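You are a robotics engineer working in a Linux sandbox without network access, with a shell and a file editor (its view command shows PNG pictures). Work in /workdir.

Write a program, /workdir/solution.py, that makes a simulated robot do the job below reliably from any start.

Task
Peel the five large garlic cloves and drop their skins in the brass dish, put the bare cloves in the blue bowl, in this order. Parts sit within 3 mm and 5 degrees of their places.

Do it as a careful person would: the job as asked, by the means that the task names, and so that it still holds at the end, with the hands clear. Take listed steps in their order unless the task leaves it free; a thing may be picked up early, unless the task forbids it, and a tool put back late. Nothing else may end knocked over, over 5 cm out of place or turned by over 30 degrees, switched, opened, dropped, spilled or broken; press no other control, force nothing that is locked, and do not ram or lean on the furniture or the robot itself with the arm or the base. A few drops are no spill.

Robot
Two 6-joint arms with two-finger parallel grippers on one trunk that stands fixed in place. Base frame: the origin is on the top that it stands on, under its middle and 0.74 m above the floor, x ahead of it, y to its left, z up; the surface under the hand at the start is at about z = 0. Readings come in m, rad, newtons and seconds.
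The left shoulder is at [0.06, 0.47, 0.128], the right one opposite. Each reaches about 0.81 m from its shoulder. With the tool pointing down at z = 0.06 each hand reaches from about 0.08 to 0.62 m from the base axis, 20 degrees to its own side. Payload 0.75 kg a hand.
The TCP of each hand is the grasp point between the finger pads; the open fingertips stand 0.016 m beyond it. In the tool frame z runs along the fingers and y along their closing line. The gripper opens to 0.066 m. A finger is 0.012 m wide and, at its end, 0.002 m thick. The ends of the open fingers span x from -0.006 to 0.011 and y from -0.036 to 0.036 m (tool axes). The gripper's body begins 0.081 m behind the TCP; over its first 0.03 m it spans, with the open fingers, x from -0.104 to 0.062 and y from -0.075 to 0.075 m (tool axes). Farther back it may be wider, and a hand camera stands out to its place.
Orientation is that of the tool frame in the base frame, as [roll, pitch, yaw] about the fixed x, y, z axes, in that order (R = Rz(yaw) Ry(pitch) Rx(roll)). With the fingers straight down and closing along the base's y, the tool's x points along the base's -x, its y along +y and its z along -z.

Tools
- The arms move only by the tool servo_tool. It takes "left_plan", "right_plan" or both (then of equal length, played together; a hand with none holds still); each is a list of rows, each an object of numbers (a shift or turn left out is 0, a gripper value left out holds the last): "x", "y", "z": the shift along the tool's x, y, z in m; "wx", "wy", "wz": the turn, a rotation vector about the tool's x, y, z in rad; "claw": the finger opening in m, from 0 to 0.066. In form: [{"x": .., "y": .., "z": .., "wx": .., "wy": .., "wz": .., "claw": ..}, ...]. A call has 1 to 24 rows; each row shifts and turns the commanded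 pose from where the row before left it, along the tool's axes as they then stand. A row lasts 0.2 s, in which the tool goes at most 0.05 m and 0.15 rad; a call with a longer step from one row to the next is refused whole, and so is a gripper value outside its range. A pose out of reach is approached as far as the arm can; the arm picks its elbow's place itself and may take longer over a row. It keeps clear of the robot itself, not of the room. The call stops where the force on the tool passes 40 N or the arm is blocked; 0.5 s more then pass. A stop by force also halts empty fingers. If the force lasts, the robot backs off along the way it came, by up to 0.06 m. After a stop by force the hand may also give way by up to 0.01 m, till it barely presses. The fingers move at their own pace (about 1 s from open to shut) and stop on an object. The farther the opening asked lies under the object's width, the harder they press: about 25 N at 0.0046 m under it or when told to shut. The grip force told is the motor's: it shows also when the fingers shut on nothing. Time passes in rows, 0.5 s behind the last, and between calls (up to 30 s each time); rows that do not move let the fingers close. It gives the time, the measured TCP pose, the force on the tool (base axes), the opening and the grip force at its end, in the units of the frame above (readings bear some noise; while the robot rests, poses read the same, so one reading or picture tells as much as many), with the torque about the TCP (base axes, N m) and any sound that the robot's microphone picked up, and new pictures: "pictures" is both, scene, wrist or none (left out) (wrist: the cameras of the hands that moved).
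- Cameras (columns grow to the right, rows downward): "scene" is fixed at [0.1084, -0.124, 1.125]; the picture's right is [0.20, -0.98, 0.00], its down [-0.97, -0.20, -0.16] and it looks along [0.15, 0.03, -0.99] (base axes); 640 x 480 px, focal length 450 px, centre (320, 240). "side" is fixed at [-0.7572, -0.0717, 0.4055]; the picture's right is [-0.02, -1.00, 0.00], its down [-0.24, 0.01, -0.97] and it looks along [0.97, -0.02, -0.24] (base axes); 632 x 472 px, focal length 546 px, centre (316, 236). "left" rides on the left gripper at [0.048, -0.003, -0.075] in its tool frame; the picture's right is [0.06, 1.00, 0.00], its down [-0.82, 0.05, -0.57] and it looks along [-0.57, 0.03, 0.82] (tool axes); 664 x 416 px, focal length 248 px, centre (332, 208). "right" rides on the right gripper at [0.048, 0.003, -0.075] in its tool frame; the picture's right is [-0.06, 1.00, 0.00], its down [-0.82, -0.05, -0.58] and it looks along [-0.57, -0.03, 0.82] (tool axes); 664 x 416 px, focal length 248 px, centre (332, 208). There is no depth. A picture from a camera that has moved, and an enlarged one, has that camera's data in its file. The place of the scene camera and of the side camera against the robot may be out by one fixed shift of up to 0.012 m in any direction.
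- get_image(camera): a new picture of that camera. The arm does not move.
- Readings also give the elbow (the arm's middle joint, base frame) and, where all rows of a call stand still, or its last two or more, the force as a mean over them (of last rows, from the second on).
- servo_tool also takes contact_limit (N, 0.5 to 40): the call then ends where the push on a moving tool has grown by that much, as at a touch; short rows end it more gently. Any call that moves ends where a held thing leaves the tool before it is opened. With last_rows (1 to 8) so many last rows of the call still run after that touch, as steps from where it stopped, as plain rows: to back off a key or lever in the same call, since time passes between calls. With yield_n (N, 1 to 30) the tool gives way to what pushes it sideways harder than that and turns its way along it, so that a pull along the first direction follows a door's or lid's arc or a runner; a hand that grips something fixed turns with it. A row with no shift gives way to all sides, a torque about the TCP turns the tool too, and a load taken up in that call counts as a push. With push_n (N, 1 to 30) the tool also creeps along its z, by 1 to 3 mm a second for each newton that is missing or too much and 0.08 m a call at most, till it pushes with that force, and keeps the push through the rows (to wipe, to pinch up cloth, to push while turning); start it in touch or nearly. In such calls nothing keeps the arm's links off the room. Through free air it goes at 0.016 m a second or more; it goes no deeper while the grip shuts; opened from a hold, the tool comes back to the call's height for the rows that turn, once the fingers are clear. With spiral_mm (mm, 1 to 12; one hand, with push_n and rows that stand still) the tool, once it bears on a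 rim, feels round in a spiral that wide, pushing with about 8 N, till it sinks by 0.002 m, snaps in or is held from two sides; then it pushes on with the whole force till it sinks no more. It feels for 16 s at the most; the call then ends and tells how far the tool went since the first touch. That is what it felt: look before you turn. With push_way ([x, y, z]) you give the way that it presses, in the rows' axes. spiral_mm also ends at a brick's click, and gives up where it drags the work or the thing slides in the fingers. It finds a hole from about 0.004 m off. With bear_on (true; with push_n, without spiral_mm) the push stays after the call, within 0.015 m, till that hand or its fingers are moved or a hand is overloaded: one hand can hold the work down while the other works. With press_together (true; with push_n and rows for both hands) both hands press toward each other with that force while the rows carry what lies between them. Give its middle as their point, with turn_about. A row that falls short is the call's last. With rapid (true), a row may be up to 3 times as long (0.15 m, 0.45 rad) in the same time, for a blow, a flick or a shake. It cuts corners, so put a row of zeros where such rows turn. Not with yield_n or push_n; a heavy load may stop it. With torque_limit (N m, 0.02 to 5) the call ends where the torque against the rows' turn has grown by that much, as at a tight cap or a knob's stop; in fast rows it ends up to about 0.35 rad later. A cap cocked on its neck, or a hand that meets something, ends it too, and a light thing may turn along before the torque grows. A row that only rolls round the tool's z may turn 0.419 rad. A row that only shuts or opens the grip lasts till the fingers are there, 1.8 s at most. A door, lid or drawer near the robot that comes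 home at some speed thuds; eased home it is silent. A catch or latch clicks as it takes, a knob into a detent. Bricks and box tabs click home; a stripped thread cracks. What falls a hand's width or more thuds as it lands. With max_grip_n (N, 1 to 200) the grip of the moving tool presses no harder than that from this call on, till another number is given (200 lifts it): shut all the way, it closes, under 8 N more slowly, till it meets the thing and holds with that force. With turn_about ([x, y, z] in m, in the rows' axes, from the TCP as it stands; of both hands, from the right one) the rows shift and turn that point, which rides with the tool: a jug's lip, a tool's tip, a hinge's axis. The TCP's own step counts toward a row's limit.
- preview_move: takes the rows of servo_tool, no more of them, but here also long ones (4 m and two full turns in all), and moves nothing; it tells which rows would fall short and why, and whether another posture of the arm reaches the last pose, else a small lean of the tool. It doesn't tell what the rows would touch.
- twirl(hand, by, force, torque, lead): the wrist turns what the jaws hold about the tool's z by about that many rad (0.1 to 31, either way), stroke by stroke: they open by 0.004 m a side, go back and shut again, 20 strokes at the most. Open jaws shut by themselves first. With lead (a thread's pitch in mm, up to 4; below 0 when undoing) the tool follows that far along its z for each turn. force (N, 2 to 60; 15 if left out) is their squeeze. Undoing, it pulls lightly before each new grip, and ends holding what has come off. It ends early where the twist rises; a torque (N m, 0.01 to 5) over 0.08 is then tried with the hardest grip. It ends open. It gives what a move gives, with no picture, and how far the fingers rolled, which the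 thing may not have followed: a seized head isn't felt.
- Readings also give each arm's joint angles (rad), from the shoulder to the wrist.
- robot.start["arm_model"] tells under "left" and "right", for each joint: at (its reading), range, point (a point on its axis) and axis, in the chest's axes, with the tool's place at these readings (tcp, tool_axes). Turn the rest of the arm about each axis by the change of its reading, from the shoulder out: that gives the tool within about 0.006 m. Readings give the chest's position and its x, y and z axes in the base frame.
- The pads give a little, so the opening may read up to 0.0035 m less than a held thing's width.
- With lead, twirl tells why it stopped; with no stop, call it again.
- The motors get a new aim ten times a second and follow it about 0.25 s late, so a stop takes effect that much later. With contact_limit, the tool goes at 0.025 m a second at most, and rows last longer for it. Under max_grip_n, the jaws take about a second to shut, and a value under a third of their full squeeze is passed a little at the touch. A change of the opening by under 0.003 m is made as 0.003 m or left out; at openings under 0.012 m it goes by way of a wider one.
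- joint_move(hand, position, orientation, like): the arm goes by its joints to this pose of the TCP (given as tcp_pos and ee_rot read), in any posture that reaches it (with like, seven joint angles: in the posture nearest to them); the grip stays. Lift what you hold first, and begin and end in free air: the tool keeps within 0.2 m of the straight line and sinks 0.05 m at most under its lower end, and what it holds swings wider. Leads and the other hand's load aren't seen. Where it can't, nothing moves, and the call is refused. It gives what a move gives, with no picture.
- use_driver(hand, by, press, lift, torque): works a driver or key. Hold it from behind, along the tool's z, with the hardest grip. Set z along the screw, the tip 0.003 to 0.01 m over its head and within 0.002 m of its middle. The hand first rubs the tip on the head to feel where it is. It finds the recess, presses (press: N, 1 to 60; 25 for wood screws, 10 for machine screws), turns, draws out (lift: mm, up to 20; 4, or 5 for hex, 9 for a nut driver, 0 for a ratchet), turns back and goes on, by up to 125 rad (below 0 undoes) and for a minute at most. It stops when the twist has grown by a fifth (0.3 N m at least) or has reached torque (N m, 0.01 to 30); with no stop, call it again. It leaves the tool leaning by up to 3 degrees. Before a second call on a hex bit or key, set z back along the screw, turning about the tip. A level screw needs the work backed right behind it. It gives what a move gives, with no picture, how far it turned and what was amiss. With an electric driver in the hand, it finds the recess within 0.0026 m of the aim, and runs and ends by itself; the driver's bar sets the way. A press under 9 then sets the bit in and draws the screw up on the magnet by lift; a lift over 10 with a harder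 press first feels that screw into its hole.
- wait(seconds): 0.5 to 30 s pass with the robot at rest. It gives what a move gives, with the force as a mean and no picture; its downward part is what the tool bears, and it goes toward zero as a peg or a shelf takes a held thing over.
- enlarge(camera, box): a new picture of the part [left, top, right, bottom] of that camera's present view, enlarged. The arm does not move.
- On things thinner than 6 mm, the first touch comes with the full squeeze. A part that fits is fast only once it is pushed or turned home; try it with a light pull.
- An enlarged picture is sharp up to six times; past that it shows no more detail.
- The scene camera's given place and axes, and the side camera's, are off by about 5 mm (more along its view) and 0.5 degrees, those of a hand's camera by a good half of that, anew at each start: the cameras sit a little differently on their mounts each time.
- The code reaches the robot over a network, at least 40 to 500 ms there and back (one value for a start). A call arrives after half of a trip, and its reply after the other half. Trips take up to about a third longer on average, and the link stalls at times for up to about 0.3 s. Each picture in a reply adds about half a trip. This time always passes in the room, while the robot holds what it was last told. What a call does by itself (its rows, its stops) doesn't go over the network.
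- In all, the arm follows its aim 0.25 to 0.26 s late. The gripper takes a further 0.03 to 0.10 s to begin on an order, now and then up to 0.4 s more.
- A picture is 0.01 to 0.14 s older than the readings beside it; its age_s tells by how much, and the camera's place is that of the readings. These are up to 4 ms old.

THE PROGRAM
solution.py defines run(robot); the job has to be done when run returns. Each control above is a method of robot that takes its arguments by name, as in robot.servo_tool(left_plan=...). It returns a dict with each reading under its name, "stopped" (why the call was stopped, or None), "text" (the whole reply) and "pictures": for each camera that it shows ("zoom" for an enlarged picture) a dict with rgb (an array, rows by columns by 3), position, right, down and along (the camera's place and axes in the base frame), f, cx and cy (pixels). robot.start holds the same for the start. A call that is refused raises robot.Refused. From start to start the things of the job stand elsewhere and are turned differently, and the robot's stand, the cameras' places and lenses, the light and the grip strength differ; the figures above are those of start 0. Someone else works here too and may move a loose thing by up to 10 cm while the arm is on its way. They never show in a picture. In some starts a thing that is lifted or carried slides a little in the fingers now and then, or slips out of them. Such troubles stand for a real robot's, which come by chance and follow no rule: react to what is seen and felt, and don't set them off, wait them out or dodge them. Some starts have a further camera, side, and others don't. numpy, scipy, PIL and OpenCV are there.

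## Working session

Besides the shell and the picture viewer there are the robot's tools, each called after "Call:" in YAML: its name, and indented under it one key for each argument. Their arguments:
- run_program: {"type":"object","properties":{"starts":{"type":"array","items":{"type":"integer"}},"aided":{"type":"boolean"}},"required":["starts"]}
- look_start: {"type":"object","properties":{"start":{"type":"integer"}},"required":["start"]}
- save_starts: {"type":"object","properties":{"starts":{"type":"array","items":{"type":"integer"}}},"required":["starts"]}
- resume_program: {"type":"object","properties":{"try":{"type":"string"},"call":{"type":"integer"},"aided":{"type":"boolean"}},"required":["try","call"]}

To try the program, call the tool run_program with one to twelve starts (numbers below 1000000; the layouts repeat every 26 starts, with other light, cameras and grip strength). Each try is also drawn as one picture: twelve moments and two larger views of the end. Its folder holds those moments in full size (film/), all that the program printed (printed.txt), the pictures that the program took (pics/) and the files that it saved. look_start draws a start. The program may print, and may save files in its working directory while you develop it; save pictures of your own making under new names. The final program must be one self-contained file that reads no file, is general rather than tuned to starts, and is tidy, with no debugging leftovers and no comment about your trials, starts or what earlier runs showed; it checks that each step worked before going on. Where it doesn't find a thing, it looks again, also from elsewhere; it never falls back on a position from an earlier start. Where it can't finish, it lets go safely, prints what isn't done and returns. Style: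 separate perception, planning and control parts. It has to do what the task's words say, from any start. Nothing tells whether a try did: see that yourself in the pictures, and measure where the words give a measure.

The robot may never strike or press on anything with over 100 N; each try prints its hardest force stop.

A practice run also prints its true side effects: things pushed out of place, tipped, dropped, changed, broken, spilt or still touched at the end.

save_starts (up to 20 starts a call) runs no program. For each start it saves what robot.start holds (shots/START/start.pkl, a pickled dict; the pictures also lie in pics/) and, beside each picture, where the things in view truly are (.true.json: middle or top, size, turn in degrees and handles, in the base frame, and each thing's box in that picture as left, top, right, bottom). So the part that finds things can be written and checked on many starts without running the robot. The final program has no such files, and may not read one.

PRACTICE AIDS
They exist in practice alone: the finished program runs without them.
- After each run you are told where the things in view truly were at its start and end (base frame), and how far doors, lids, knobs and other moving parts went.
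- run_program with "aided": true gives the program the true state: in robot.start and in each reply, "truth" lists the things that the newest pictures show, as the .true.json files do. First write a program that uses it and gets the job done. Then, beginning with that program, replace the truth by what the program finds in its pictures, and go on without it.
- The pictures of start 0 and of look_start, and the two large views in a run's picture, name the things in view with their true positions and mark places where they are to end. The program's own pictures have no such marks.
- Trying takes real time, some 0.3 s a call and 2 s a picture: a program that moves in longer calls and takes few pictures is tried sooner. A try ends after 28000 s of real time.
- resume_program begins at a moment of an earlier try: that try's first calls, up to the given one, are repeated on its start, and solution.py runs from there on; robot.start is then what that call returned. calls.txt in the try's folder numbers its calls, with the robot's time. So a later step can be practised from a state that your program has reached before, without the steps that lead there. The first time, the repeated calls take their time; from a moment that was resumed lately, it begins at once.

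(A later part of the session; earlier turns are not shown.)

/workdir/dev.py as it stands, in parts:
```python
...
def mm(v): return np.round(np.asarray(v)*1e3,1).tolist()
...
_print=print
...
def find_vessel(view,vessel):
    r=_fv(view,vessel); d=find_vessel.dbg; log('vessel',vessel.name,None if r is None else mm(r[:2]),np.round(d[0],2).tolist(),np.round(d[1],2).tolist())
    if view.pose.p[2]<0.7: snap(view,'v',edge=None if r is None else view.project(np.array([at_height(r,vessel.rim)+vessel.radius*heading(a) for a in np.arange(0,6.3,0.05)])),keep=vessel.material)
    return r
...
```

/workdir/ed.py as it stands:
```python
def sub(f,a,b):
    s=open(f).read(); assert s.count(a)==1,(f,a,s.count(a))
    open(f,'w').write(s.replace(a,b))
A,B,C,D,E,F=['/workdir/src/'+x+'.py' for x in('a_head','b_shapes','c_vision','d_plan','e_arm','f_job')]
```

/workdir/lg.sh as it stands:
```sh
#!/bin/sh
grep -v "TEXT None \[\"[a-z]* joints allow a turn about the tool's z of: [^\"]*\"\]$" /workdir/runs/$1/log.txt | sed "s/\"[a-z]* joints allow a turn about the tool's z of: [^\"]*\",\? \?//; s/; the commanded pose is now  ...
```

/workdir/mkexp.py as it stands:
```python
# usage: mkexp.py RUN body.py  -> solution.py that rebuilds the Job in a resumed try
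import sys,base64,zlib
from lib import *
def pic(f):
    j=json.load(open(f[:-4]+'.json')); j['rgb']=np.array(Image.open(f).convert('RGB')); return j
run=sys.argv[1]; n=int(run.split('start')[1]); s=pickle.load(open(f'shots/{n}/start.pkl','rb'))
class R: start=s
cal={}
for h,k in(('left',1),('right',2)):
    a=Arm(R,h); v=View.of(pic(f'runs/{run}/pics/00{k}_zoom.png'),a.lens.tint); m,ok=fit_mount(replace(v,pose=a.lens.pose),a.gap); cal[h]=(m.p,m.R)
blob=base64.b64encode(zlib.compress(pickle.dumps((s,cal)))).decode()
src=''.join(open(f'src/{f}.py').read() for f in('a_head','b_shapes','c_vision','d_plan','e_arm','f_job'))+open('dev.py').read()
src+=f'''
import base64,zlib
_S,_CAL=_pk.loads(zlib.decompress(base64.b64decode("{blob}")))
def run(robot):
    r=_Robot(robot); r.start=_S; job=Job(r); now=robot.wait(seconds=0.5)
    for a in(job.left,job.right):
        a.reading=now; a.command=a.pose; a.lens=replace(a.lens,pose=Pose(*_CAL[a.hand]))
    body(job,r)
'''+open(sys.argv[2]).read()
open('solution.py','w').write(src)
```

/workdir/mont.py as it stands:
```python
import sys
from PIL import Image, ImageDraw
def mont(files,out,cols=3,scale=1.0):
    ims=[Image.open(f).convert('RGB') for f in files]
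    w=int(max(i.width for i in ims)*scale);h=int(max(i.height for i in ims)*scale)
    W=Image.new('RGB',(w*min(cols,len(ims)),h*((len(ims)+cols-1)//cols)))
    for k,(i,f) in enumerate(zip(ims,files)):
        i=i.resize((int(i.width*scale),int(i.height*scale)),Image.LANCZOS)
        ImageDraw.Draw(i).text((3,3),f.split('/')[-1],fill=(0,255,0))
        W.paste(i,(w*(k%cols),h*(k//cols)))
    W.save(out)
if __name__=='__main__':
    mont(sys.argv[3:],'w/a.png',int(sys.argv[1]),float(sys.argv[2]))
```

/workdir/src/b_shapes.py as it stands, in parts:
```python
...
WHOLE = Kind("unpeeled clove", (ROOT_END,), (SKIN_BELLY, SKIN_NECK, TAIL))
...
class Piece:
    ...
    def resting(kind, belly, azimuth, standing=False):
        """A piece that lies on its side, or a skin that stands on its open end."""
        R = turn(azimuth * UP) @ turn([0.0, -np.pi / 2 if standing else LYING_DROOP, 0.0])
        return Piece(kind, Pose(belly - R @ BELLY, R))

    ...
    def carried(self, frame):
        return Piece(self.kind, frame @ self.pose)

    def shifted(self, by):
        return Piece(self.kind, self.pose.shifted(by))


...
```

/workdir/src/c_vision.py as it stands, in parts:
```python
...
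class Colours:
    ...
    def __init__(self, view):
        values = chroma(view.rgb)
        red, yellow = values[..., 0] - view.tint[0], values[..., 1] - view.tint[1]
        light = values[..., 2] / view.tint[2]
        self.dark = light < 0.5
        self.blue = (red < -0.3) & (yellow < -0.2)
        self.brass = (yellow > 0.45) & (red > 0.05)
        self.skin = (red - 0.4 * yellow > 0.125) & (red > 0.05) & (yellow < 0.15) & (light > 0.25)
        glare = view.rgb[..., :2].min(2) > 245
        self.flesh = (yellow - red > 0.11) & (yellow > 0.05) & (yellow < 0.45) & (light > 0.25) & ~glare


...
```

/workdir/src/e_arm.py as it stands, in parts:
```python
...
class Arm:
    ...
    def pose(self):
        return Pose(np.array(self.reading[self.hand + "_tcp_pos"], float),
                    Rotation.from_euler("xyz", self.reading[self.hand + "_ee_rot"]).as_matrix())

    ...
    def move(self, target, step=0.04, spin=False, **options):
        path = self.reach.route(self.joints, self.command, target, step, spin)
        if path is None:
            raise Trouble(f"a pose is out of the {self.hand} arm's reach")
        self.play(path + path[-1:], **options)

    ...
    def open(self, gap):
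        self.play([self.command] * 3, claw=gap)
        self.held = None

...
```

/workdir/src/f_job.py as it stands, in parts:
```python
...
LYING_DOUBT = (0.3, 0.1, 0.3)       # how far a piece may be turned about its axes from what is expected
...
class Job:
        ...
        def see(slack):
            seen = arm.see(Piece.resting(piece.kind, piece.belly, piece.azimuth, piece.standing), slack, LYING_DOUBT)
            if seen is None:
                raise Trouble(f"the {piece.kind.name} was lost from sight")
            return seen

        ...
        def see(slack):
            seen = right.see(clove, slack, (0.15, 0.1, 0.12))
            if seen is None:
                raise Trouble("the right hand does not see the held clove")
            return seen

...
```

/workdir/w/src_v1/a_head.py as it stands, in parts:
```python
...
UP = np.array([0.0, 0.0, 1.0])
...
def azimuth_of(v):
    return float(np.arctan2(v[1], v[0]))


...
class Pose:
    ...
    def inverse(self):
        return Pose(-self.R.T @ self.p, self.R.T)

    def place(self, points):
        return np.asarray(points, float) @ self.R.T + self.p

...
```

View /workdir/w/a.png

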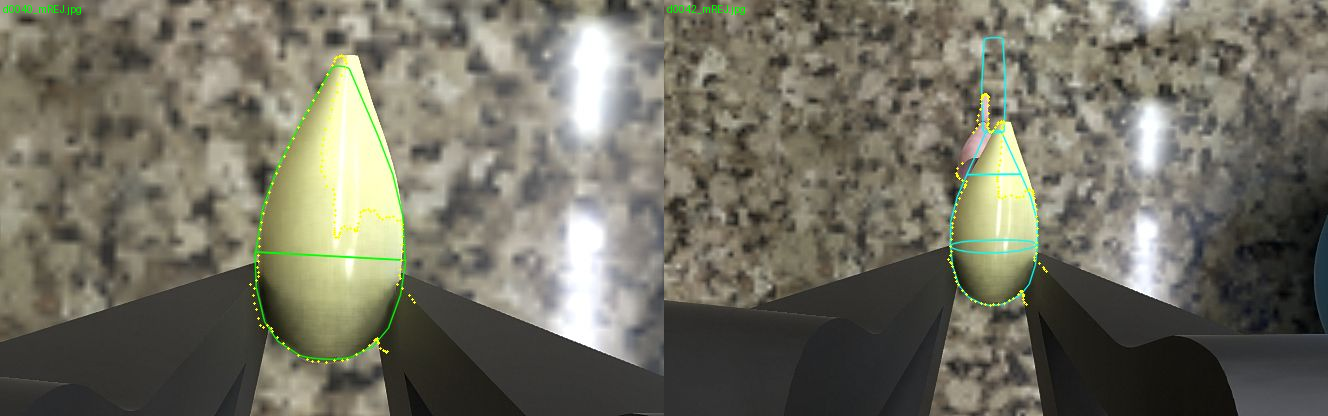

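```bash
cd /workdir && python mont.py 4 0.72 runs/013_start7/d*_shut.jpg; ls runs/013_start7/film runs/013_start7 | head -30
```

```text
runs/013_start7:
calls.txt
d0001_m.jpg
d0001_m.pkl
d0010_m.jpg
d0010_m.pkl
d0013_m.jpg
d0013_m.pkl
d0016_shut.jpg
d0016_shut.pkl
d0018_m.jpg
d0018_m.pkl
d0023_m.jpg
d0023_m.pkl
d0026_shut.jpg
d0026_shut.pkl
d0028_m.jpg
d0028_m.pkl
d0031_m.jpg
d0031_m.pkl
d0034_shut.jpg
d0034_shut.pkl
d0036_m.jpg
d0036_m.pkl
d0042_m.jpg
d0042_m.pkl
d0045_shut.jpg
d0045_shut.pkl
d0047_m.jpg
d0047_m.pkl
```

View /workdir/w/a.png

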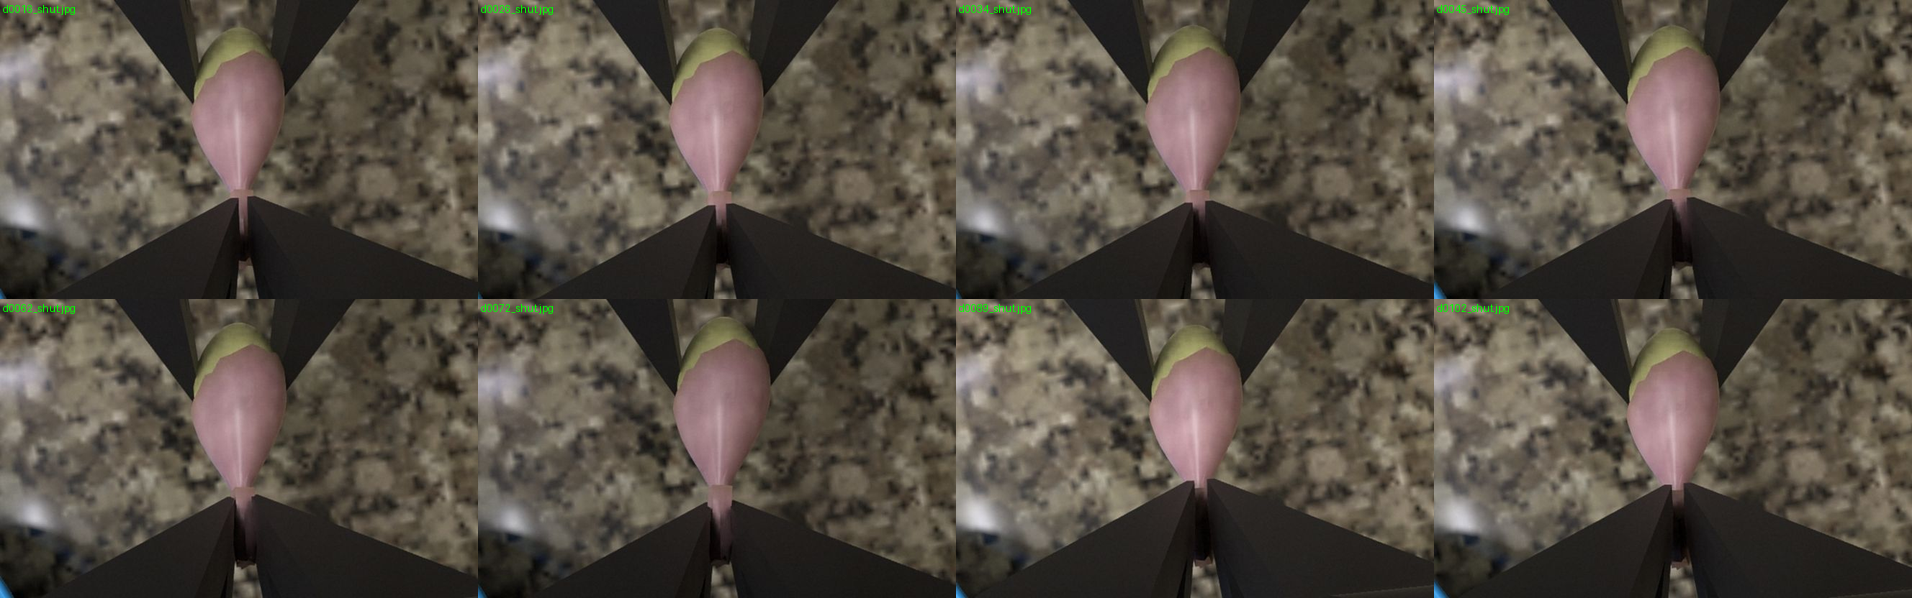

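```bash
cd /workdir && python - <<'EOF'
from ed import *
sub(C,'''        glare = view.rgb[..., :2].min(2) > 245
''','')
sub(C,' & ~glare','')
EOF
cat > w/body1.py <<'EOF'
def body(job,robot):
    L,R=job.left,job.right
    az=azimuth_of(L.pose.R[:,0])
    clove=Piece.resting(WHOLE,L.pose.place([0.0167,0,0.0085]),az)
    for k in range(14):
        clove=L.see(Piece.resting(WHOLE,clove.belly,clove.azimuth),0.005,LYING_DOUBT)
        _print(k,mm(L.pose.p),mm(clove.carried(L.pose.inverse()).belly),L.reading['left_force'])
        L.move(L.command.shifted(-0.0015*UP))
EOF
python mkexp.py 012_start7 w/body1.py
```

```text
(no output)
```

Call:
resume_program:
  try: "012_start7"
  call: 22

```text
start 7: the program crashed; ended at 43 s after 21 calls; force stops 1, the hardest at 40 N; side effects: clove plate is still touched; picture: runs/014_start7/film.png
truly, at the start (base frame, m): large clove skin middle [0.052, 0.185, 0.01], turned -101.0 degrees; large clove skin middle [0.111, 0.132, 0.01], turned -16.0 degrees; large clove skin middle [0.172, 0.17, 0.01], turned 36.0 degrees; large clove skin middle [0.159, 0.247, 0.01], turned 124.0 degrees; large clove skin middle [0.083, 0.255, 0.01], turned -168.0 degrees; large garlic clove middle [0.067, 0.183, 0.012], turned -101.0 degrees; large garlic clove middle [0.114, 0.147, 0.012], turned -16.0 degrees; large garlic clove middle [0.162, 0.182, 0.012], turned 36.0 degrees; large garlic clove middle [0.147, 0.238, 0.012], turned 123.0 degrees; large garlic clove middle [0.087, 0.24, 0.012], turned -169.0 degrees; brass dish middle [0.12, -0.24, 0.021], turned -90.0 degrees; steel plate middle [0.115, 0.198, 0.007], turned -83.0 degrees
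truly, at the end (base frame, m): large clove skin middle [0.053, 0.182, 0.01], turned -101.0 degrees; large clove skin middle [0.111, 0.128, 0.01], turned -16.0 degrees; large clove skin middle [0.173, 0.167, 0.01], turned 36.0 degrees; large clove skin middle [0.16, 0.244, 0.01], turned 123.0 degrees; large clove skin middle [0.084, 0.251, 0.01], turned -169.0 degrees; large garlic clove middle [0.068, 0.18, 0.012], turned -101.0 degrees; large garlic clove middle [0.114, 0.143, 0.012], turned -16.0 degrees; large garlic clove middle [0.163, 0.179, 0.012], turned 36.0 degrees; large garlic clove middle [0.148, 0.234, 0.012], turned 123.0 degrees; large garlic clove middle [0.088, 0.236, 0.012], turned -169.0 degrees; steel plate middle [0.116, 0.195, 0.007], turned -84.0 degrees; peeling bowl middle [0.24, -0.05, 0.04], turned -90.0 degrees; brass dish middle [0.12, -0.24, 0.021], turned -90.0 degrees
0 [120.1, 220.9, 21.6] [17.3, 0.9, 9.1] [-1.3, 2.2, -1.9]
1 [120.4, 219.5, 21.7] [18.1, -0.6, 9.0] [-1.4, 1.0, 1.9]
2 [120.4, 219.2, 21.7] [18.3, -0.9, 9.0] [-0.1, 2.3, 1.7]
3 [120.4, 218.8, 20.5] [18.5, -1.5, 8.0] [-1.5, 3.4, 7.5]
4 [120.6, 218.3, 20.4] [18.6, -1.8, 7.8] [-1.0, 2.8, 8.8]
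5 [121.0, 217.8, 20.3] [18.6, -2.1, 7.7] [-1.9, 6.9, 18.0]
6 [121.1, 217.1, 20.2] [18.6, -2.2, 7.6] [-1.5, 6.9, 21.0]
7 [121.4, 216.5, 20.2] [18.6, -2.2, 7.5] [-2.1, 7.8, 22.9]
8 [121.5, 215.4, 19.9] [18.6, -2.2, 7.3] [-1.7, 9.4, 28.3]
9 [121.6, 214.9, 19.9] [18.6, -2.2, 7.3] [-2.7, 9.4, 32.6]
Traceback (most recent call last):
  File "solution.py", line 1279, in run
    body(job,r)
    ~~~~^^^^^^^
  File "solution.py", line 1287, in body
    L.move(L.command.shifted(-0.0015*UP))
    ~~~~~~^^^^^^^^^^^^^^^^^^^^^^^^^^^^^^^
  File "solution.py", line 837, in move
    self.play(path + path[-1:], **options)
    ~~~~~~~~~^^^^^^^^^^^^^^^^^^^^^^^^^^^^^
  File "solution.py", line 823, in play
    raise Trouble(f"the {self.hand} hand stopped: {self.reading['stopped']}")
<run_path>.Trouble: the left hand stopped: stopped in row 2 (left hand): the force on the tool passed its limit at 40 N (the readings are from after the stop); the commanded pose is now the measured one
```

```bash
cd /workdir && cat > lr.sh <<'EOF'
#!/bin/sh
# lr.sh RUN FROM TO [width]
./lg.sh $1 ${4:-170} | awk -v a=$2 -v b=$3 '{c=substr($1,2)+0} c>=a&&c<=b' | grep -v "vessel .*\[0\.\|vessel .*\[1\." 
EOF
chmod +x lr.sh; python - <<'EOF'
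s=open('/workdir/dev.py').read()
s=s.replace("np.round(d[0],2).tolist(),np.round(d[1],2).tolist())","np.round(100*d[0]).astype(int),np.round(100*d[1]).astype(int))")
open('/workdir/dev.py','w').write(s)
EOF
./lr.sh 012_start19 163 215; echo; ./lr.sh 012_start19 612 650; grep -E "^(62[4-9]|63[0-3]) " runs/012_start19/trace.txt | grep -v truth | cut -c1-200
```

```text
[163 222s] TEXT None ['heard: pop']
[166 225s] measure b ok mis 0.1 cov 0.97 moved [-0.3, -0.0, 0.1] [17.2, -0.7, 0.6]
[167 227s] >> put right brass dish
[168 230s] TEXT stopped in row 10 (right hand): the held thing left the tool ['heard: thud', 'stopped in row 10 (right hand): the held thing left the tool']
[168 230s] PRINT Could not put a piece down: the right hand stopped: stopped in row 10 (right hand): the held thing left the tool
[170 234s] >> put left plate
[176 245s]   settle l 1 calls, off [-5.4, 3.4, 4.8] [-0.5, -0.5, 0.2] lag [-0.5, -2.3, 5.0] F [-0.6, -0.6, 3.2]
[177 246s]   settle l 1 calls, off [-0.5, 0.6, 0.6] [-0.1, -0.4, 0.1] lag [-0.1, -2.9, 5.5] F [0.7, -1.3, 3.1]
[180 253s] >> survey
[182 253s] pieces [('u', [47, 306], 90, 0.91), ('u', [16, 253], 158, 0.87), ('u', [109, 234], -60, 0.94), ('b', [106, 287], -105, 0.95), ('b', [71, 204], -112, 0.95)]
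[183 253s] pieces []
[184 253s] pieces [('s', [101, -130], 'up', 0.91)]
[185 253s] pieces [('s', [99, -130], 'up', 0.75)]
[186 253s] pieces [('s', [100, -130], 'up', 0.75)]
[187 253s] pieces [('u', [46, 306], 90, 0.85), ('u', [14, 254], 158, 0.8), ('u', [108, 235], -60, 0.84), ('b', [104, 289], -105, 0.91), ('b', [70, 205], -105, 0.9), ('s',
[188 253s] pieces [('u', [46, 306], 90, 0.86), ('u', [14, 254], 158, 0.8), ('u', [108, 235], -60, 0.85), ('b', [106, 289], -98, 0.9), ('b', [70, 205], -105, 0.88)]
[189 253s] pieces []
[190 253s] pieces [('s', [99, -130], 'up', 0.81)]
[191 253s] pieces [('u', [109, 235], -60, 0.86), ('b', [70, 206], -112, 0.94), ('b', [105, 289], -98, 0.92)]
[192 253s] pieces []
[192 253s] >> search_views
[195 266s] pieces []
[197 269s] pieces []
[199 272s] pieces [('b', [351, -523], -8, 0.62)]
[201 277s] pieces [('u', [73, 336], 83, 0.64), ('s', [134, 259], 'up', 0.81), ('b', [130, 315], -112, 0.65), ('s', [116, -62], 'up', 0.79)]
[203 282s] pieces []
[206 289s] pieces []
[208 292s] pieces []
[210 295s] pieces [('b', [-13, 431], 105, 0.93), ('s', [-36, 444], 'up', 1.0), ('b', [22, 498], 98, 1.0), ('s', [65, -82], 'up', 0.93), ('s', [166, 22], 'up', 1.0)]
[212 300s] pieces [('b', [115, -50], 150, 1.0), ('s', [68, -53], 'up', 1.0), ('s', [174, 64], 'up', 1.0), ('s', [176, 48], 'up', 0.72)]
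[214 306s] pieces []
[215 308s] >> pick unpeeled clove[47.0, 306.0, 11.0]

[612 879s] pieces [('s', [131, -147], 'up', 0.96), ('s', [101, -129], 'up', 0.95), ('s', [104, -104], 'up', 0.93), ('s', [98, -156], 'up', 0.89)]
[613 879s] pieces [('s', [129, -147], 'up', 0.86), ('s', [100, -128], 'up', 0.75), ('s', [97, -155], 'up', 0.74), ('s', [104, -106], 'up', 0.72)]
[614 879s] pieces [('s', [130, -148], 'up', 0.86), ('s', [100, -130], 'up', 0.77), ('s', [98, -154], 'up', 0.75), ('s', [102, -104], 'up', 0.72), ('b', [234, 46], 158, 0.
[615 879s] pieces [('b', [53, 290], -128, 0.9), ('b', [36, 229], -98, 0.88), ('s', [130, -147], 'up', 0.86), ('s', [99, -130], 'up', 0.74), ('s', [103, -104], 'up', 0.67)
[616 879s] pieces [('b', [36, 230], -98, 0.91), ('b', [53, 291], -128, 0.89), ('s', [101, -104], 'up', 0.7), ('b', [127, 231], -105, 0.93), ('b', [233, 46], 158, 0.99)]
[617 879s] pieces []
[618 879s] pieces [('s', [129, -147], 'up', 0.88), ('s', [100, -130], 'up', 0.79), ('s', [103, -103], 'up', 0.75), ('s', [98, -154], 'up', 0.77), ('b', [234, 47], 165, 0.
[619 879s] pieces [('b', [126, 231], -112, 0.95), ('b', [234, 47], 158, 0.99)]
[620 879s] pieces []
[620 879s] >> pick bare clove[37.0, 228.0, 11.0]
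[622 889s] pieces [('b', [81, 291], -142, 0.95), ('b', [60, 232], -105, 0.85), ('b', [152, 223], -105, 0.99)]
[623 889s] measure b ok mis 0.1 cov 0.93 moved [-0.9, -0.1, 0.2] [5.6, 4.4, -3.2]
[625 894s]   settle l 2 calls, off [0.6, -0.9, 0.3] [-0.2, -0.2, -0.3] lag [-2.1, 0.9, 3.3] F [0.4, 0.0, 4.3]
[626 894s] measure b ok mis 0.1 cov 0.93 moved [-4.7, 3.3, -2.3] [0.0, 3.6, -1.0]
[627 896s]   settle l 1 calls, off [-1.2, -1.3, 0.1] [0.0, 0.2, 0.4] lag [-0.5, 1.6, 3.4] F [1.1, -1.0, 3.8]
[628 896s] measure b ok mis 0.3 cov 0.93 moved [-2.6, 0.1, -1.6] [-17.8, -2.8, -1.7]
[632 901s] TEXT stopped in row 2 (left hand): the force on the tool passed its limit at 44 N (the readings are from after the stop) ['stops so far: 1, the hardest at 44 N
[632 901s] PRINT Trying again: the left hand stopped: stopped in row 2 (left hand): the force on the tool passed its limit at 44 N (the readings are from after the stop)
[633 903s] TEXT None ['stops so far: 1, the hardest at 44 N']
[634 907s] TEXT None ['stops so far: 1, the hardest at 44 N']
[634 907s] >> survey
[636 907s] pieces [('b', [37, 227], -105, 0.94), ('b', [52, 288], -135, 0.92), ('b', [127, 229], -105, 0.96)]
[637 907s] pieces [('s', [106, -102], 'up', 0.63), ('b', [235, 47], 165, 0.99)]
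[638 907s] pieces [('s', [130, -147], 'up', 0.96), ('s', [101, -130], 'up', 0.91), ('s', [104, -103], 'up', 0.91), ('s', [99, -156], 'up', 0.89)]
[639 907s] pieces [('s', [129, -147], 'up', 0.86), ('s', [100, -128], 'up', 0.75), ('s', [97, -155], 'up', 0.74), ('s', [104, -106], 'up', 0.72)]
[640 907s] pieces [('s', [130, -148], 'up', 0.86), ('s', [100, -130], 'up', 0.77), ('s', [97, -157], 'up', 0.75), ('s', [102, -104], 'up', 0.7), ('b', [234, 46], 158, 0.9
[641 907s] pieces [('b', [36, 230], -98, 0.89), ('b', [51, 289], -128, 0.86), ('s', [130, -147], 'up', 0.86), ('s', [99, -130], 'up', 0.74), ('s', [101, -104], 'up', 0.7)
[642 907s] pieces [('b', [36, 229], -98, 0.91), ('b', [53, 290], -128, 0.9), ('s', [102, -104], 'up', 0.74), ('b', [126, 231], -112, 0.94), ('b', [233, 46], 158, 0.98)]
[643 907s] pieces []
[644 907s] pieces [('s', [129, -147], 'up', 0.88), ('s', [100, -128], 'up', 0.84), ('s', [103, -103], 'up', 0.75), ('s', [98, -156], 'up', 0.77), ('b', [234, 47], 158, 0.
[645 907s] pieces [('b', [126, 231], -105, 0.96), ('b', [234, 46], 165, 0.98)]
[646 907s] pieces []
[646 907s] >> search_views
[647 916s] TEXT None ['stops so far: 1, the hardest at 44 N']
[648 916s] pieces [('s', [170, -106], 'up', 0.67)]
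[649 919s] TEXT None ['stops so far: 1, the hardest at 44 N']
[650 919s] pieces []
624 892.6 left rows 8 [58.7, 228.3, 56.0] F [0.2, 0.2, 2.5] gap 0.0341 0.0 q [1.58, -0.2, 0.0, 2.41, -0.01, 0.93, -0.3]
625 893.7 left rows 2 [60.4, 232.8, 51.9] F [0.4, 0.0, 4.3] gap 0.0341 0.0 q [1.57, -0.2, 0.0, 2.42, 0.0, 0.92, -0.33]
627 895.8 left rows 4 [56.6, 237.7, 23.3] F [1.1, -1.0, 3.8] gap 0.0341 0.1 q [1.58, -0.14, 0.0, 2.48, 0.0, 0.79, -0.32]
629 897.5 left rows 2 [54.0, 236.9, 18.8] F [1.7, 6.7, 19.3] gap 0.034 0.0 q [1.6, -0.12, 0.0, 2.48, 0.0, 0.78, -0.32]
630 898.7 left rows 2 [53.9, 236.9, 18.8] F [3.8, 8.8, 21.4] gap 0.0341 0.0 q [1.6, -0.12, 0.0, 2.48, -0.0, 0.78, -0.31]
631 899.8 left rows 2 [53.8, 236.9, 18.8] F [3.7, 13.7, 33.8] gap 0.0341 0.3 q [1.6, -0.12, 0.0, 2.48, -0.01, 0.78, -0.31]
632 901.1 left rows 2 [53.6, 236.6, 18.7] F [-0.6, 0.8, -1.2] gap 0.0342 0.3 q [1.6, -0.12, 0.0, 2.48, -0.01, 0.78, -0.31]
633 903.3 left rows 7 [53.7, 238.4, 124.4] F [-0.3, -2.0, -4.6] gap 0.0341 0.0 q [1.6, -0.35, 0.0, 2.28, -0.0, 1.23, -0.31]
```

```bash
cd /workdir && ./lr.sh 012_start2 100 126; echo; ./lr.sh 012_start2 305 366; echo;  ./lr.sh 012_start7 700 802
```

```text
[100 115s]   settle r 1 calls, off [0.1, -0.9, -1.2] [-0.2, -0.1, 0.4] lag [2.3, 3.0, 4.4] F [0.5, 1.6, 3.8]
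[104 122s] >> put left plate
[108 128s]   settle l 1 calls, off [-5.6, 3.9, 1.7] [-0.6, -0.7, 0.1] lag [3.6, -0.5, 3.9] F [1.2, -0.2, 4.6]
[109 129s]   settle l 1 calls, off [0.5, -0.2, 0.0] [-0.1, 0.1, -0.1] lag [3.4, -0.1, 3.9] F [0.0, -0.4, 3.4]
[112 135s] >> survey
[114 135s] pieces [('u', [167, 146], -112, 0.94), ('u', [214, 229], 22, 0.93), ('u', [154, 239], 98, 0.9), ('b', [217, 178], -98, 0.95), ('b', [131, 190], -98, 0.96)]
[115 135s] pieces []
[116 135s] pieces [('s', [98, -232], 'up', 0.93)]
[117 135s] pieces [('s', [98, -233], 'up', 0.91)]
[118 135s] pieces [('s', [98, -232], 'up', 0.91), ('u', [167, 146], -112, 0.87)]
[119 135s] pieces [('u', [214, 230], 22, 0.93), ('u', [167, 147], -112, 0.89), ('u', [155, 241], 98, 0.9), ('b', [218, 178], -90, 0.95), ('b', [132, 192], -98, 0.95)]
[120 135s] pieces [('u', [215, 230], 22, 0.92), ('b', [218, 179], -90, 0.97), ('u', [167, 146], -112, 0.88), ('u', [155, 242], 98, 0.89), ('b', [132, 191], -98, 0.96), ('
[120 135s] >> pick skin[387.0, -56.0, 8.0]
[122 140s] pieces [('s', [405, -57], 'up', 1.0)]
[125 147s] pieces [('s', [409, -50], 'up', 0.98)]
[125 147s] PRINT Trying again: the hand can't line up with the skin
[126 150s] >> survey

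[307 376s] >> survey
[309 376s] pieces [('b', [195, 230], -128, 0.99), ('b', [167, 158], -98, 0.97), ('b', [217, 178], -98, 0.94), ('b', [153, 246], 172, 0.94), ('b', [131, 190], -98, 0.96)]
[310 376s] pieces [('s', [121, -206], 'up', 0.65)]
[311 376s] pieces [('s', [98, -231], 'up', 0.95), ('s', [114, -209], 'up', 0.95), ('s', [117, -250], 'up', 0.91), ('s', [128, -231], 'up', 0.93)]
[312 376s] pieces [('s', [115, -250], 'up', 0.93), ('s', [98, -233], 'up', 0.91), ('s', [116, -209], 'up', 0.89), ('s', [128, -231], 'up', 0.89)]
[313 376s] pieces [('s', [116, -250], 'up', 0.93), ('s', [98, -232], 'up', 0.93), ('s', [116, -208], 'up', 0.91), ('s', [128, -232], 'up', 0.89), ('b', [167, 158], -105, 
[314 376s] pieces [('b', [196, 231], -128, 0.99), ('b', [168, 159], -98, 0.97), ('b', [218, 179], -90, 0.95), ('b', [154, 247], 172, 0.95), ('b', [133, 192], -90, 0.94)]
[315 376s] pieces [('b', [196, 231], -128, 1.0), ('b', [218, 179], -90, 0.97), ('b', [154, 247], 172, 0.94), ('b', [168, 159], -98, 0.97), ('b', [132, 191], -98, 0.96), (
[315 376s] >> pick skin[388.0, -54.0, 8.0]
[317 383s] pieces [('s', [404, -57], 'up', 1.0)]
[318 383s] measure s ok mis 0.6 cov 0.84 moved [-4.0, -1.4, 11.3] [-58.2, 1.2, 10.0]
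[319 385s]   settle r 1 calls, off [-2.0, -1.3, 1.9] [0.3, -0.1, 0.5] lag [-0.4, 1.4, 9.1] F [-3.2, -4.1, 0.6]
[320 385s] measure s ok mis 0.4 cov 0.7 moved [-4.3, 8.8, 18.6] [-8.6, 1.7, -3.2]
[326 392s]   settle r 6 calls, off [-0.5, -0.5, 0.7] [0.0, -0.0, 0.2] lag [0.3, -0.8, -8.5] F [4.9, 5.7, -2.2]
[327 392s] measure s REJECT mis 0.4 cov 0.62 moved [-3.7, 7.9, 7.7] [3.9, 0.8, 0.1]
[327 392s] PRINT Trying again: the skin was lost from sight
[329 396s] >> survey
[331 396s] pieces [('b', [195, 230], -128, 0.99), ('b', [217, 178], -98, 0.95), ('b', [153, 246], 172, 0.95), ('b', [167, 158], -98, 0.97), ('b', [132, 191], -98, 0.95)]
[332 396s] pieces [('s', [121, -206], 'up', 0.65)]
[333 396s] pieces [('s', [97, -232], 'up', 0.93), ('s', [114, -209], 'up', 0.95), ('s', [117, -250], 'up', 0.91), ('s', [128, -231], 'up', 0.93)]
[334 396s] pieces [('u', [115, -252], 60, 0.71), ('s', [98, -233], 'up', 0.91), ('s', [116, -209], 'up', 0.89)]
[335 396s] pieces [('s', [115, -250], 'up', 0.95), ('s', [117, -208], 'up', 0.93), ('s', [98, -233], 'up', 0.91), ('s', [128, -231], 'up', 0.88), ('b', [167, 156], -105, 
[336 396s] pieces [('b', [196, 231], -128, 0.99), ('b', [168, 159], -98, 0.97), ('b', [218, 179], -98, 0.95), ('b', [154, 247], 172, 0.95), ('b', [133, 192], -90, 0.94)]
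[337 396s] pieces [('b', [196, 232], -128, 0.97), ('b', [153, 247], 172, 0.97), ('b', [218, 178], -98, 0.96), ('b', [168, 158], -98, 0.95), ('b', [132, 192], -98, 0.95), 
[337 396s] >> pick skin[389.0, -54.0, 8.0]
[340 408s] pieces [('s', [409, -53], 'up', 1.0)]
[342 410s] pieces [('s', [410, -56], 'up', 1.0)]
[343 410s] measure s ok mis 0.2 cov 0.98 moved [2.3, -4.2, 12.3] [4.8, -9.4, 10.2]
[346 414s]   settle r 3 calls, off [1.0, 0.4, 0.3] [0.2, -0.1, 0.2] lag [-0.6, -0.8, 7.0] F [-6.6, -7.7, -0.8]
[347 414s] measure s ok mis 0.5 cov 0.84 moved [-1.4, -1.5, -4.0] [-4.4, -10.4, 12.0]
[349 417s]   settle r 2 calls, off [1.3, 0.2, -0.6] [0.0, -0.1, -0.1] lag [0.4, 3.2, 10.0] F [1.2, 0.7, 3.1]
[350 417s] measure s ok mis 0.2 cov 0.95 moved [0.1, -2.7, -1.9] [-3.3, 1.5, 13.5]
[356 423s]   settle r 6 calls, off [0.5, -0.4, -0.5] [-0.1, 0.0, 0.1] lag [-1.9, -0.5, -5.7] F [9.1, 11.8, -1.4]
[357 423s] measure s ok mis 0.2 cov 0.89 moved [-2.8, 3.7, -8.9] [-2.3, -4.5, 15.2]
[359 425s]   settle r 2 calls, off [0.4, 2.7, 7.3] [-1.1, 0.2, 0.0] lag [1.5, -0.6, 10.7] F [-3.4, -3.2, 1.8]
[360 425s] measure s ok mis 0.4 cov 0.88 moved [0.8, -0.6, 2.6] [-8.1, -1.9, 6.1]
[363 428s]   settle r 3 calls, off [0.3, -0.5, -0.1] [0.4, -0.1, 0.0] lag [-2.2, 0.7, 6.3] F [-8.1, -9.7, 0.2]
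[364 428s] measure s ok mis 0.3 cov 0.93 moved [-0.5, -1.0, -0.5] [1.1, -0.8, 7.7]
[365 431s]   grip r 0.0181 4.3 at [409.1, -58.1, 19.5] q [0.87, 0.77, 1.08, -0.0, 1.3, -1.16]

[701 977s]   settle r 8 calls, off [0.6, 1.1, 2.2] [-0.2, 0.3, -0.0] lag [0.4, -1.9, -1.4] F [-4.1, -5.1, -0.1]
[702 977s] measure s ok mis 0.1 cov 0.97 moved [-0.1, -0.0, 0.7] [28.1, 3.9, -0.9]
[703 981s] TEXT stopped in row 3 (right hand): the held thing left the tool ['stopped in row 3 (right hand): the held thing left the tool']
[703 981s] PRINT Trying again: the right hand stopped: stopped in row 3 (right hand): the held thing left the tool
[705 986s] >> survey
[707 986s] pieces [('b', [128, 203], -120, 0.85), ('b', [79, 216], -120, 0.86), ('b', [150, 147], -120, 0.82), ('b', [88, 137], -120, 0.85), ('b', [57, 166], -128, 0.83)]
[708 986s] pieces []
[709 986s] pieces [('s', [104, -253], 'up', 0.91), ('s', [115, -228], 'up', 0.89), ('s', [136, -241], 'up', 0.88), ('s', [125, -268], 'up', 0.88)]
[710 986s] pieces [('s', [114, -229], 'up', 0.88), ('s', [104, -253], 'up', 0.86), ('s', [136, -243], 'up', 0.86), ('s', [125, -268], 'up', 0.79)]
[711 986s] pieces [('b', [150, 148], -120, 0.84), ('b', [90, 140], -120, 0.77), ('s', [104, -252], 'up', 0.86), ('s', [114, -230], 'up', 0.86), ('s', [136, -242], 'up', 0
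[712 986s] pieces [('b', [127, 204], -120, 0.84), ('b', [79, 216], -120, 0.81), ('b', [149, 148], -120, 0.83), ('b', [58, 167], -120, 0.79), ('b', [88, 137], -120, 0.77)]
[713 986s] pieces [('b', [128, 204], -120, 0.81), ('b', [150, 148], -120, 0.83), ('b', [58, 166], -120, 0.82), ('b', [77, 215], -120, 0.79), ('b', [89, 139], -120, 0.78)]
[714 986s] pieces []
[715 986s] pieces [('s', [387, -55], 'up', 0.96)]
[715 986s] >> pick skin[387.0, -55.0, 8.0]
[717 997s] pieces [('s', [389, -51], 'up', 1.0)]
[718 997s] measure s ok mis 0.5 cov 0.85 moved [10.2, 3.4, 27.3] [-0.1, -3.1, 4.8]
[720 1001s]   settle r 2 calls, off [-0.2, 1.0, -2.5] [0.1, -0.0, 0.1] lag [1.1, -0.4, -10.5] F [10.0, 11.3, -0.7]
[721 1001s] measure s ok mis 0.4 cov 0.7 moved [9.2, 4.5, 13.6] [6.0, -3.0, 3.0]
[722 1003s]   settle r 1 calls, off [2.6, 1.2, 12.8] [-0.3, -0.8, -0.2] lag [-1.9, -0.7, 2.3] F [-8.8, -10.2, -1.6]
[723 1003s] measure s REJECT mis 0.4 cov 0.51 moved [4.9, 4.7, 9.8] [7.0, -0.6, 4.9]
[723 1003s] PRINT Trying again: the skin was lost from sight
[725 1008s] >> survey
[727 1008s] pieces [('b', [128, 203], -120, 0.85), ('b', [79, 216], -120, 0.85), ('b', [150, 147], -120, 0.84), ('b', [88, 137], -120, 0.85), ('b', [57, 166], -128, 0.82)
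[728 1008s] pieces []
[729 1008s] pieces [('s', [104, -253], 'up', 0.91), ('s', [115, -228], 'up', 0.89), ('s', [136, -241], 'up', 0.88), ('s', [125, -268], 'up', 0.88)]
[730 1008s] pieces [('s', [114, -229], 'up', 0.88), ('s', [104, -253], 'up', 0.86), ('s', [136, -243], 'up', 0.86), ('s', [124, -269], 'up', 0.81)]
[731 1008s] pieces [('b', [150, 149], -120, 0.84), ('b', [89, 138], -120, 0.79), ('s', [114, -230], 'up', 0.88), ('s', [104, -252], 'up', 0.86), ('s', [136, -242], 'up', 
[732 1008s] pieces [('b', [128, 204], -120, 0.83), ('b', [78, 216], -128, 0.83), ('b', [150, 150], -120, 0.82), ('b', [58, 166], -120, 0.79), ('b', [89, 139], -120, 0.81)
[733 1008s] pieces [('b', [128, 204], -112, 0.83), ('b', [79, 217], -120, 0.81), ('b', [58, 166], -120, 0.82), ('b', [150, 148], -120, 0.82), ('b', [90, 140], -120, 0.75)
[734 1008s] pieces []
[735 1008s] pieces [('s', [387, -57], 'up', 0.96)]
[735 1008s] >> pick skin[387.0, -57.0, 8.0]
[737 1017s] pieces [('s', [389, -51], 'up', 0.96)]
[740 1026s] pieces [('s', [387, -52], 98, 1.0)]
[742 1031s] pieces [('s', [390, -51], 'up', 0.98)]
[744 1034s] pieces [('s', [389, -52], 'up', 0.96)]
[745 1034s] measure s ok mis 0.3 cov 0.95 moved [-1.4, -6.1, 8.3] [0.4, -5.2, 25.9]
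[747 1039s]   settle r 2 calls, off [-0.9, -0.1, 0.2] [0.0, 0.2, 0.1] lag [0.6, 0.5, 4.7] F [-2.6, -3.2, 1.4]
[748 1039s] measure s ok mis 0.3 cov 0.98 moved [-1.3, -1.4, 8.2] [-9.7, -15.7, 1.0]
[749 1041s]   settle r 1 calls, off [0.9, 0.2, 1.8] [0.1, 0.1, 0.8] lag [1.5, 0.7, 6.5] F [1.2, 1.6, 3.2]
[750 1041s] measure s ok mis 0.4 cov 0.93 moved [2.1, 0.9, -5.5] [5.9, -6.6, -8.0]
[758 1051s]   settle r 8 calls, off [-0.8, 0.3, -0.8] [-0.1, -0.3, -0.3] lag [0.0, -1.8, -10.6] F [3.4, 5.0, -3.5]
[759 1051s] measure s ok mis 0.2 cov 0.91 moved [4.0, 1.5, -8.1] [7.2, -11.4, 21.8]
[764 1057s]   settle r 5 calls, off [0.8, 0.9, -1.0] [-0.1, -0.1, -0.5] lag [3.1, 0.5, 2.0] F [1.0, 1.9, 0.6]
[765 1057s] measure s ok mis 0.2 cov 0.9 moved [0.6, -0.4, 0.7] [-4.1, -10.6, 20.3]
[771 1065s]   settle r 6 calls, off [-0.6, -0.7, 0.5] [0.1, -0.0, 0.2] lag [-2.8, -3.1, -14.1] F [-0.2, 0.4, -4.5]
[772 1065s] measure s ok mis 0.2 cov 0.89 moved [0.1, 0.0, -0.8] [-1.5, -10.0, 23.0]
[773 1069s]   grip r 0.0 18.2 at [395.4, -54.8, 25.7] q [0.89, 0.74, 1.12, 0.0, 1.28, 0.29]
[774 1071s] PRINT Trying again: the fingers missed the skin
[776 1076s] >> survey
[778 1076s] pieces [('b', [79, 216], -120, 0.86), ('b', [128, 203], -120, 0.85), ('b', [150, 149], -120, 0.88), ('b', [57, 166], -128, 0.81), ('b', [89, 138], -128, 0.83)
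[779 1076s] pieces []
[780 1076s] pieces [('s', [104, -253], 'up', 0.91), ('s', [115, -228], 'up', 0.89), ('s', [136, -241], 'up', 0.88), ('s', [125, -268], 'up', 0.88)]
[781 1076s] pieces [('s', [104, -253], 'up', 0.86), ('s', [114, -229], 'up', 0.86), ('s', [136, -243], 'up', 0.84), ('s', [124, -269], 'up', 0.79)]
[782 1076s] pieces [('b', [149, 148], -120, 0.83), ('b', [89, 138], -120, 0.79), ('s', [114, -230], 'up', 0.86), ('s', [104, -252], 'up', 0.84), ('s', [136, -242], 'up', 
[783 1076s] pieces [('b', [127, 204], -120, 0.87), ('b', [149, 148], -120, 0.84), ('b', [79, 216], -120, 0.8), ('b', [58, 167], -120, 0.79), ('b', [90, 139], -120, 0.75)]
[784 1076s] pieces [('b', [79, 216], -120, 0.82), ('b', [127, 204], -120, 0.82), ('b', [59, 168], -120, 0.81), ('b', [149, 148], -120, 0.83), ('b', [87, 138], -128, 0.76)
[785 1076s] pieces []
[786 1076s] pieces [('s', [410, -51], 128, 1.0)]
[786 1076s] >> pick skin[410.0, -51.0, 8.0]
[788 1085s] pieces [('s', [409, -47], 'up', 1.0)]
[788 1085s] PRINT Trying again: the hand can't line up with the skin
[789 1089s] >> survey
[791 1089s] pieces [('b', [127, 203], -120, 0.9), ('b', [149, 147], -120, 0.91), ('b', [78, 216], -120, 0.88), ('b', [58, 166], -120, 0.83), ('b', [90, 138], -120, 0.84)]
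[792 1089s] pieces []
[793 1089s] pieces [('s', [104, -253], 'up', 0.91), ('s', [115, -228], 'up', 0.89), ('s', [136, -241], 'up', 0.88), ('s', [125, -268], 'up', 0.89)]
[794 1089s] pieces [('s', [104, -253], 'up', 0.86), ('s', [114, -229], 'up', 0.88), ('s', [136, -243], 'up', 0.84), ('s', [125, -268], 'up', 0.82)]
[795 1089s] pieces [('b', [150, 149], -120, 0.83), ('b', [89, 138], -120, 0.78), ('s', [114, -230], 'up', 0.86), ('s', [104, -252], 'up', 0.84), ('s', [136, -244], 'up', 
[796 1089s] pieces [('b', [128, 204], -120, 0.83), ('b', [78, 216], -120, 0.81), ('b', [57, 167], -128, 0.79), ('b', [149, 147], -120, 0.81), ('b', [89, 139], -120, 0.81)
[797 1089s] pieces [('b', [128, 204], -120, 0.81), ('b', [150, 148], -120, 0.83), ('b', [58, 166], -120, 0.82), ('b', [77, 215], -120, 0.8), ('b', [89, 139], -120, 0.78)]
[798 1089s] pieces []
[799 1089s] pieces [('s', [410, -51], 128, 1.0)]
[799 1089s] >> pick skin[410.0, -51.0, 8.0]
[801 1098s] pieces [('s', [409, -45], 'up', 1.0)]
[801 1098s] PRINT Trying again: the hand can't line up with the skin
[802 1102s] >> survey
```

```bash
cd /workdir; r=runs/012_start19; last(){ ./lg.sh $1 | grep -n ">> survey" | tail -1 | sed 's/.*\[\([0-9]*\) .*/\1/'; }; f=""; for s in 19 6 7; do c=$(last 012_start$s); f="$f runs/012_start$s/$(printf d%04d_p.jpg $((c+3)))"; done; c=$(last 012_start6); python mont.py 3 0.9 $f runs/012_start6/$(printf d%04d_p.jpg $((c+4))) $r/d0201_p.jpg $r/d0210_p.jpg $r/d0212_p.jpg $r/d0199_p.jpg $r/d0183_p.jpg
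```

```text
(no output)
```

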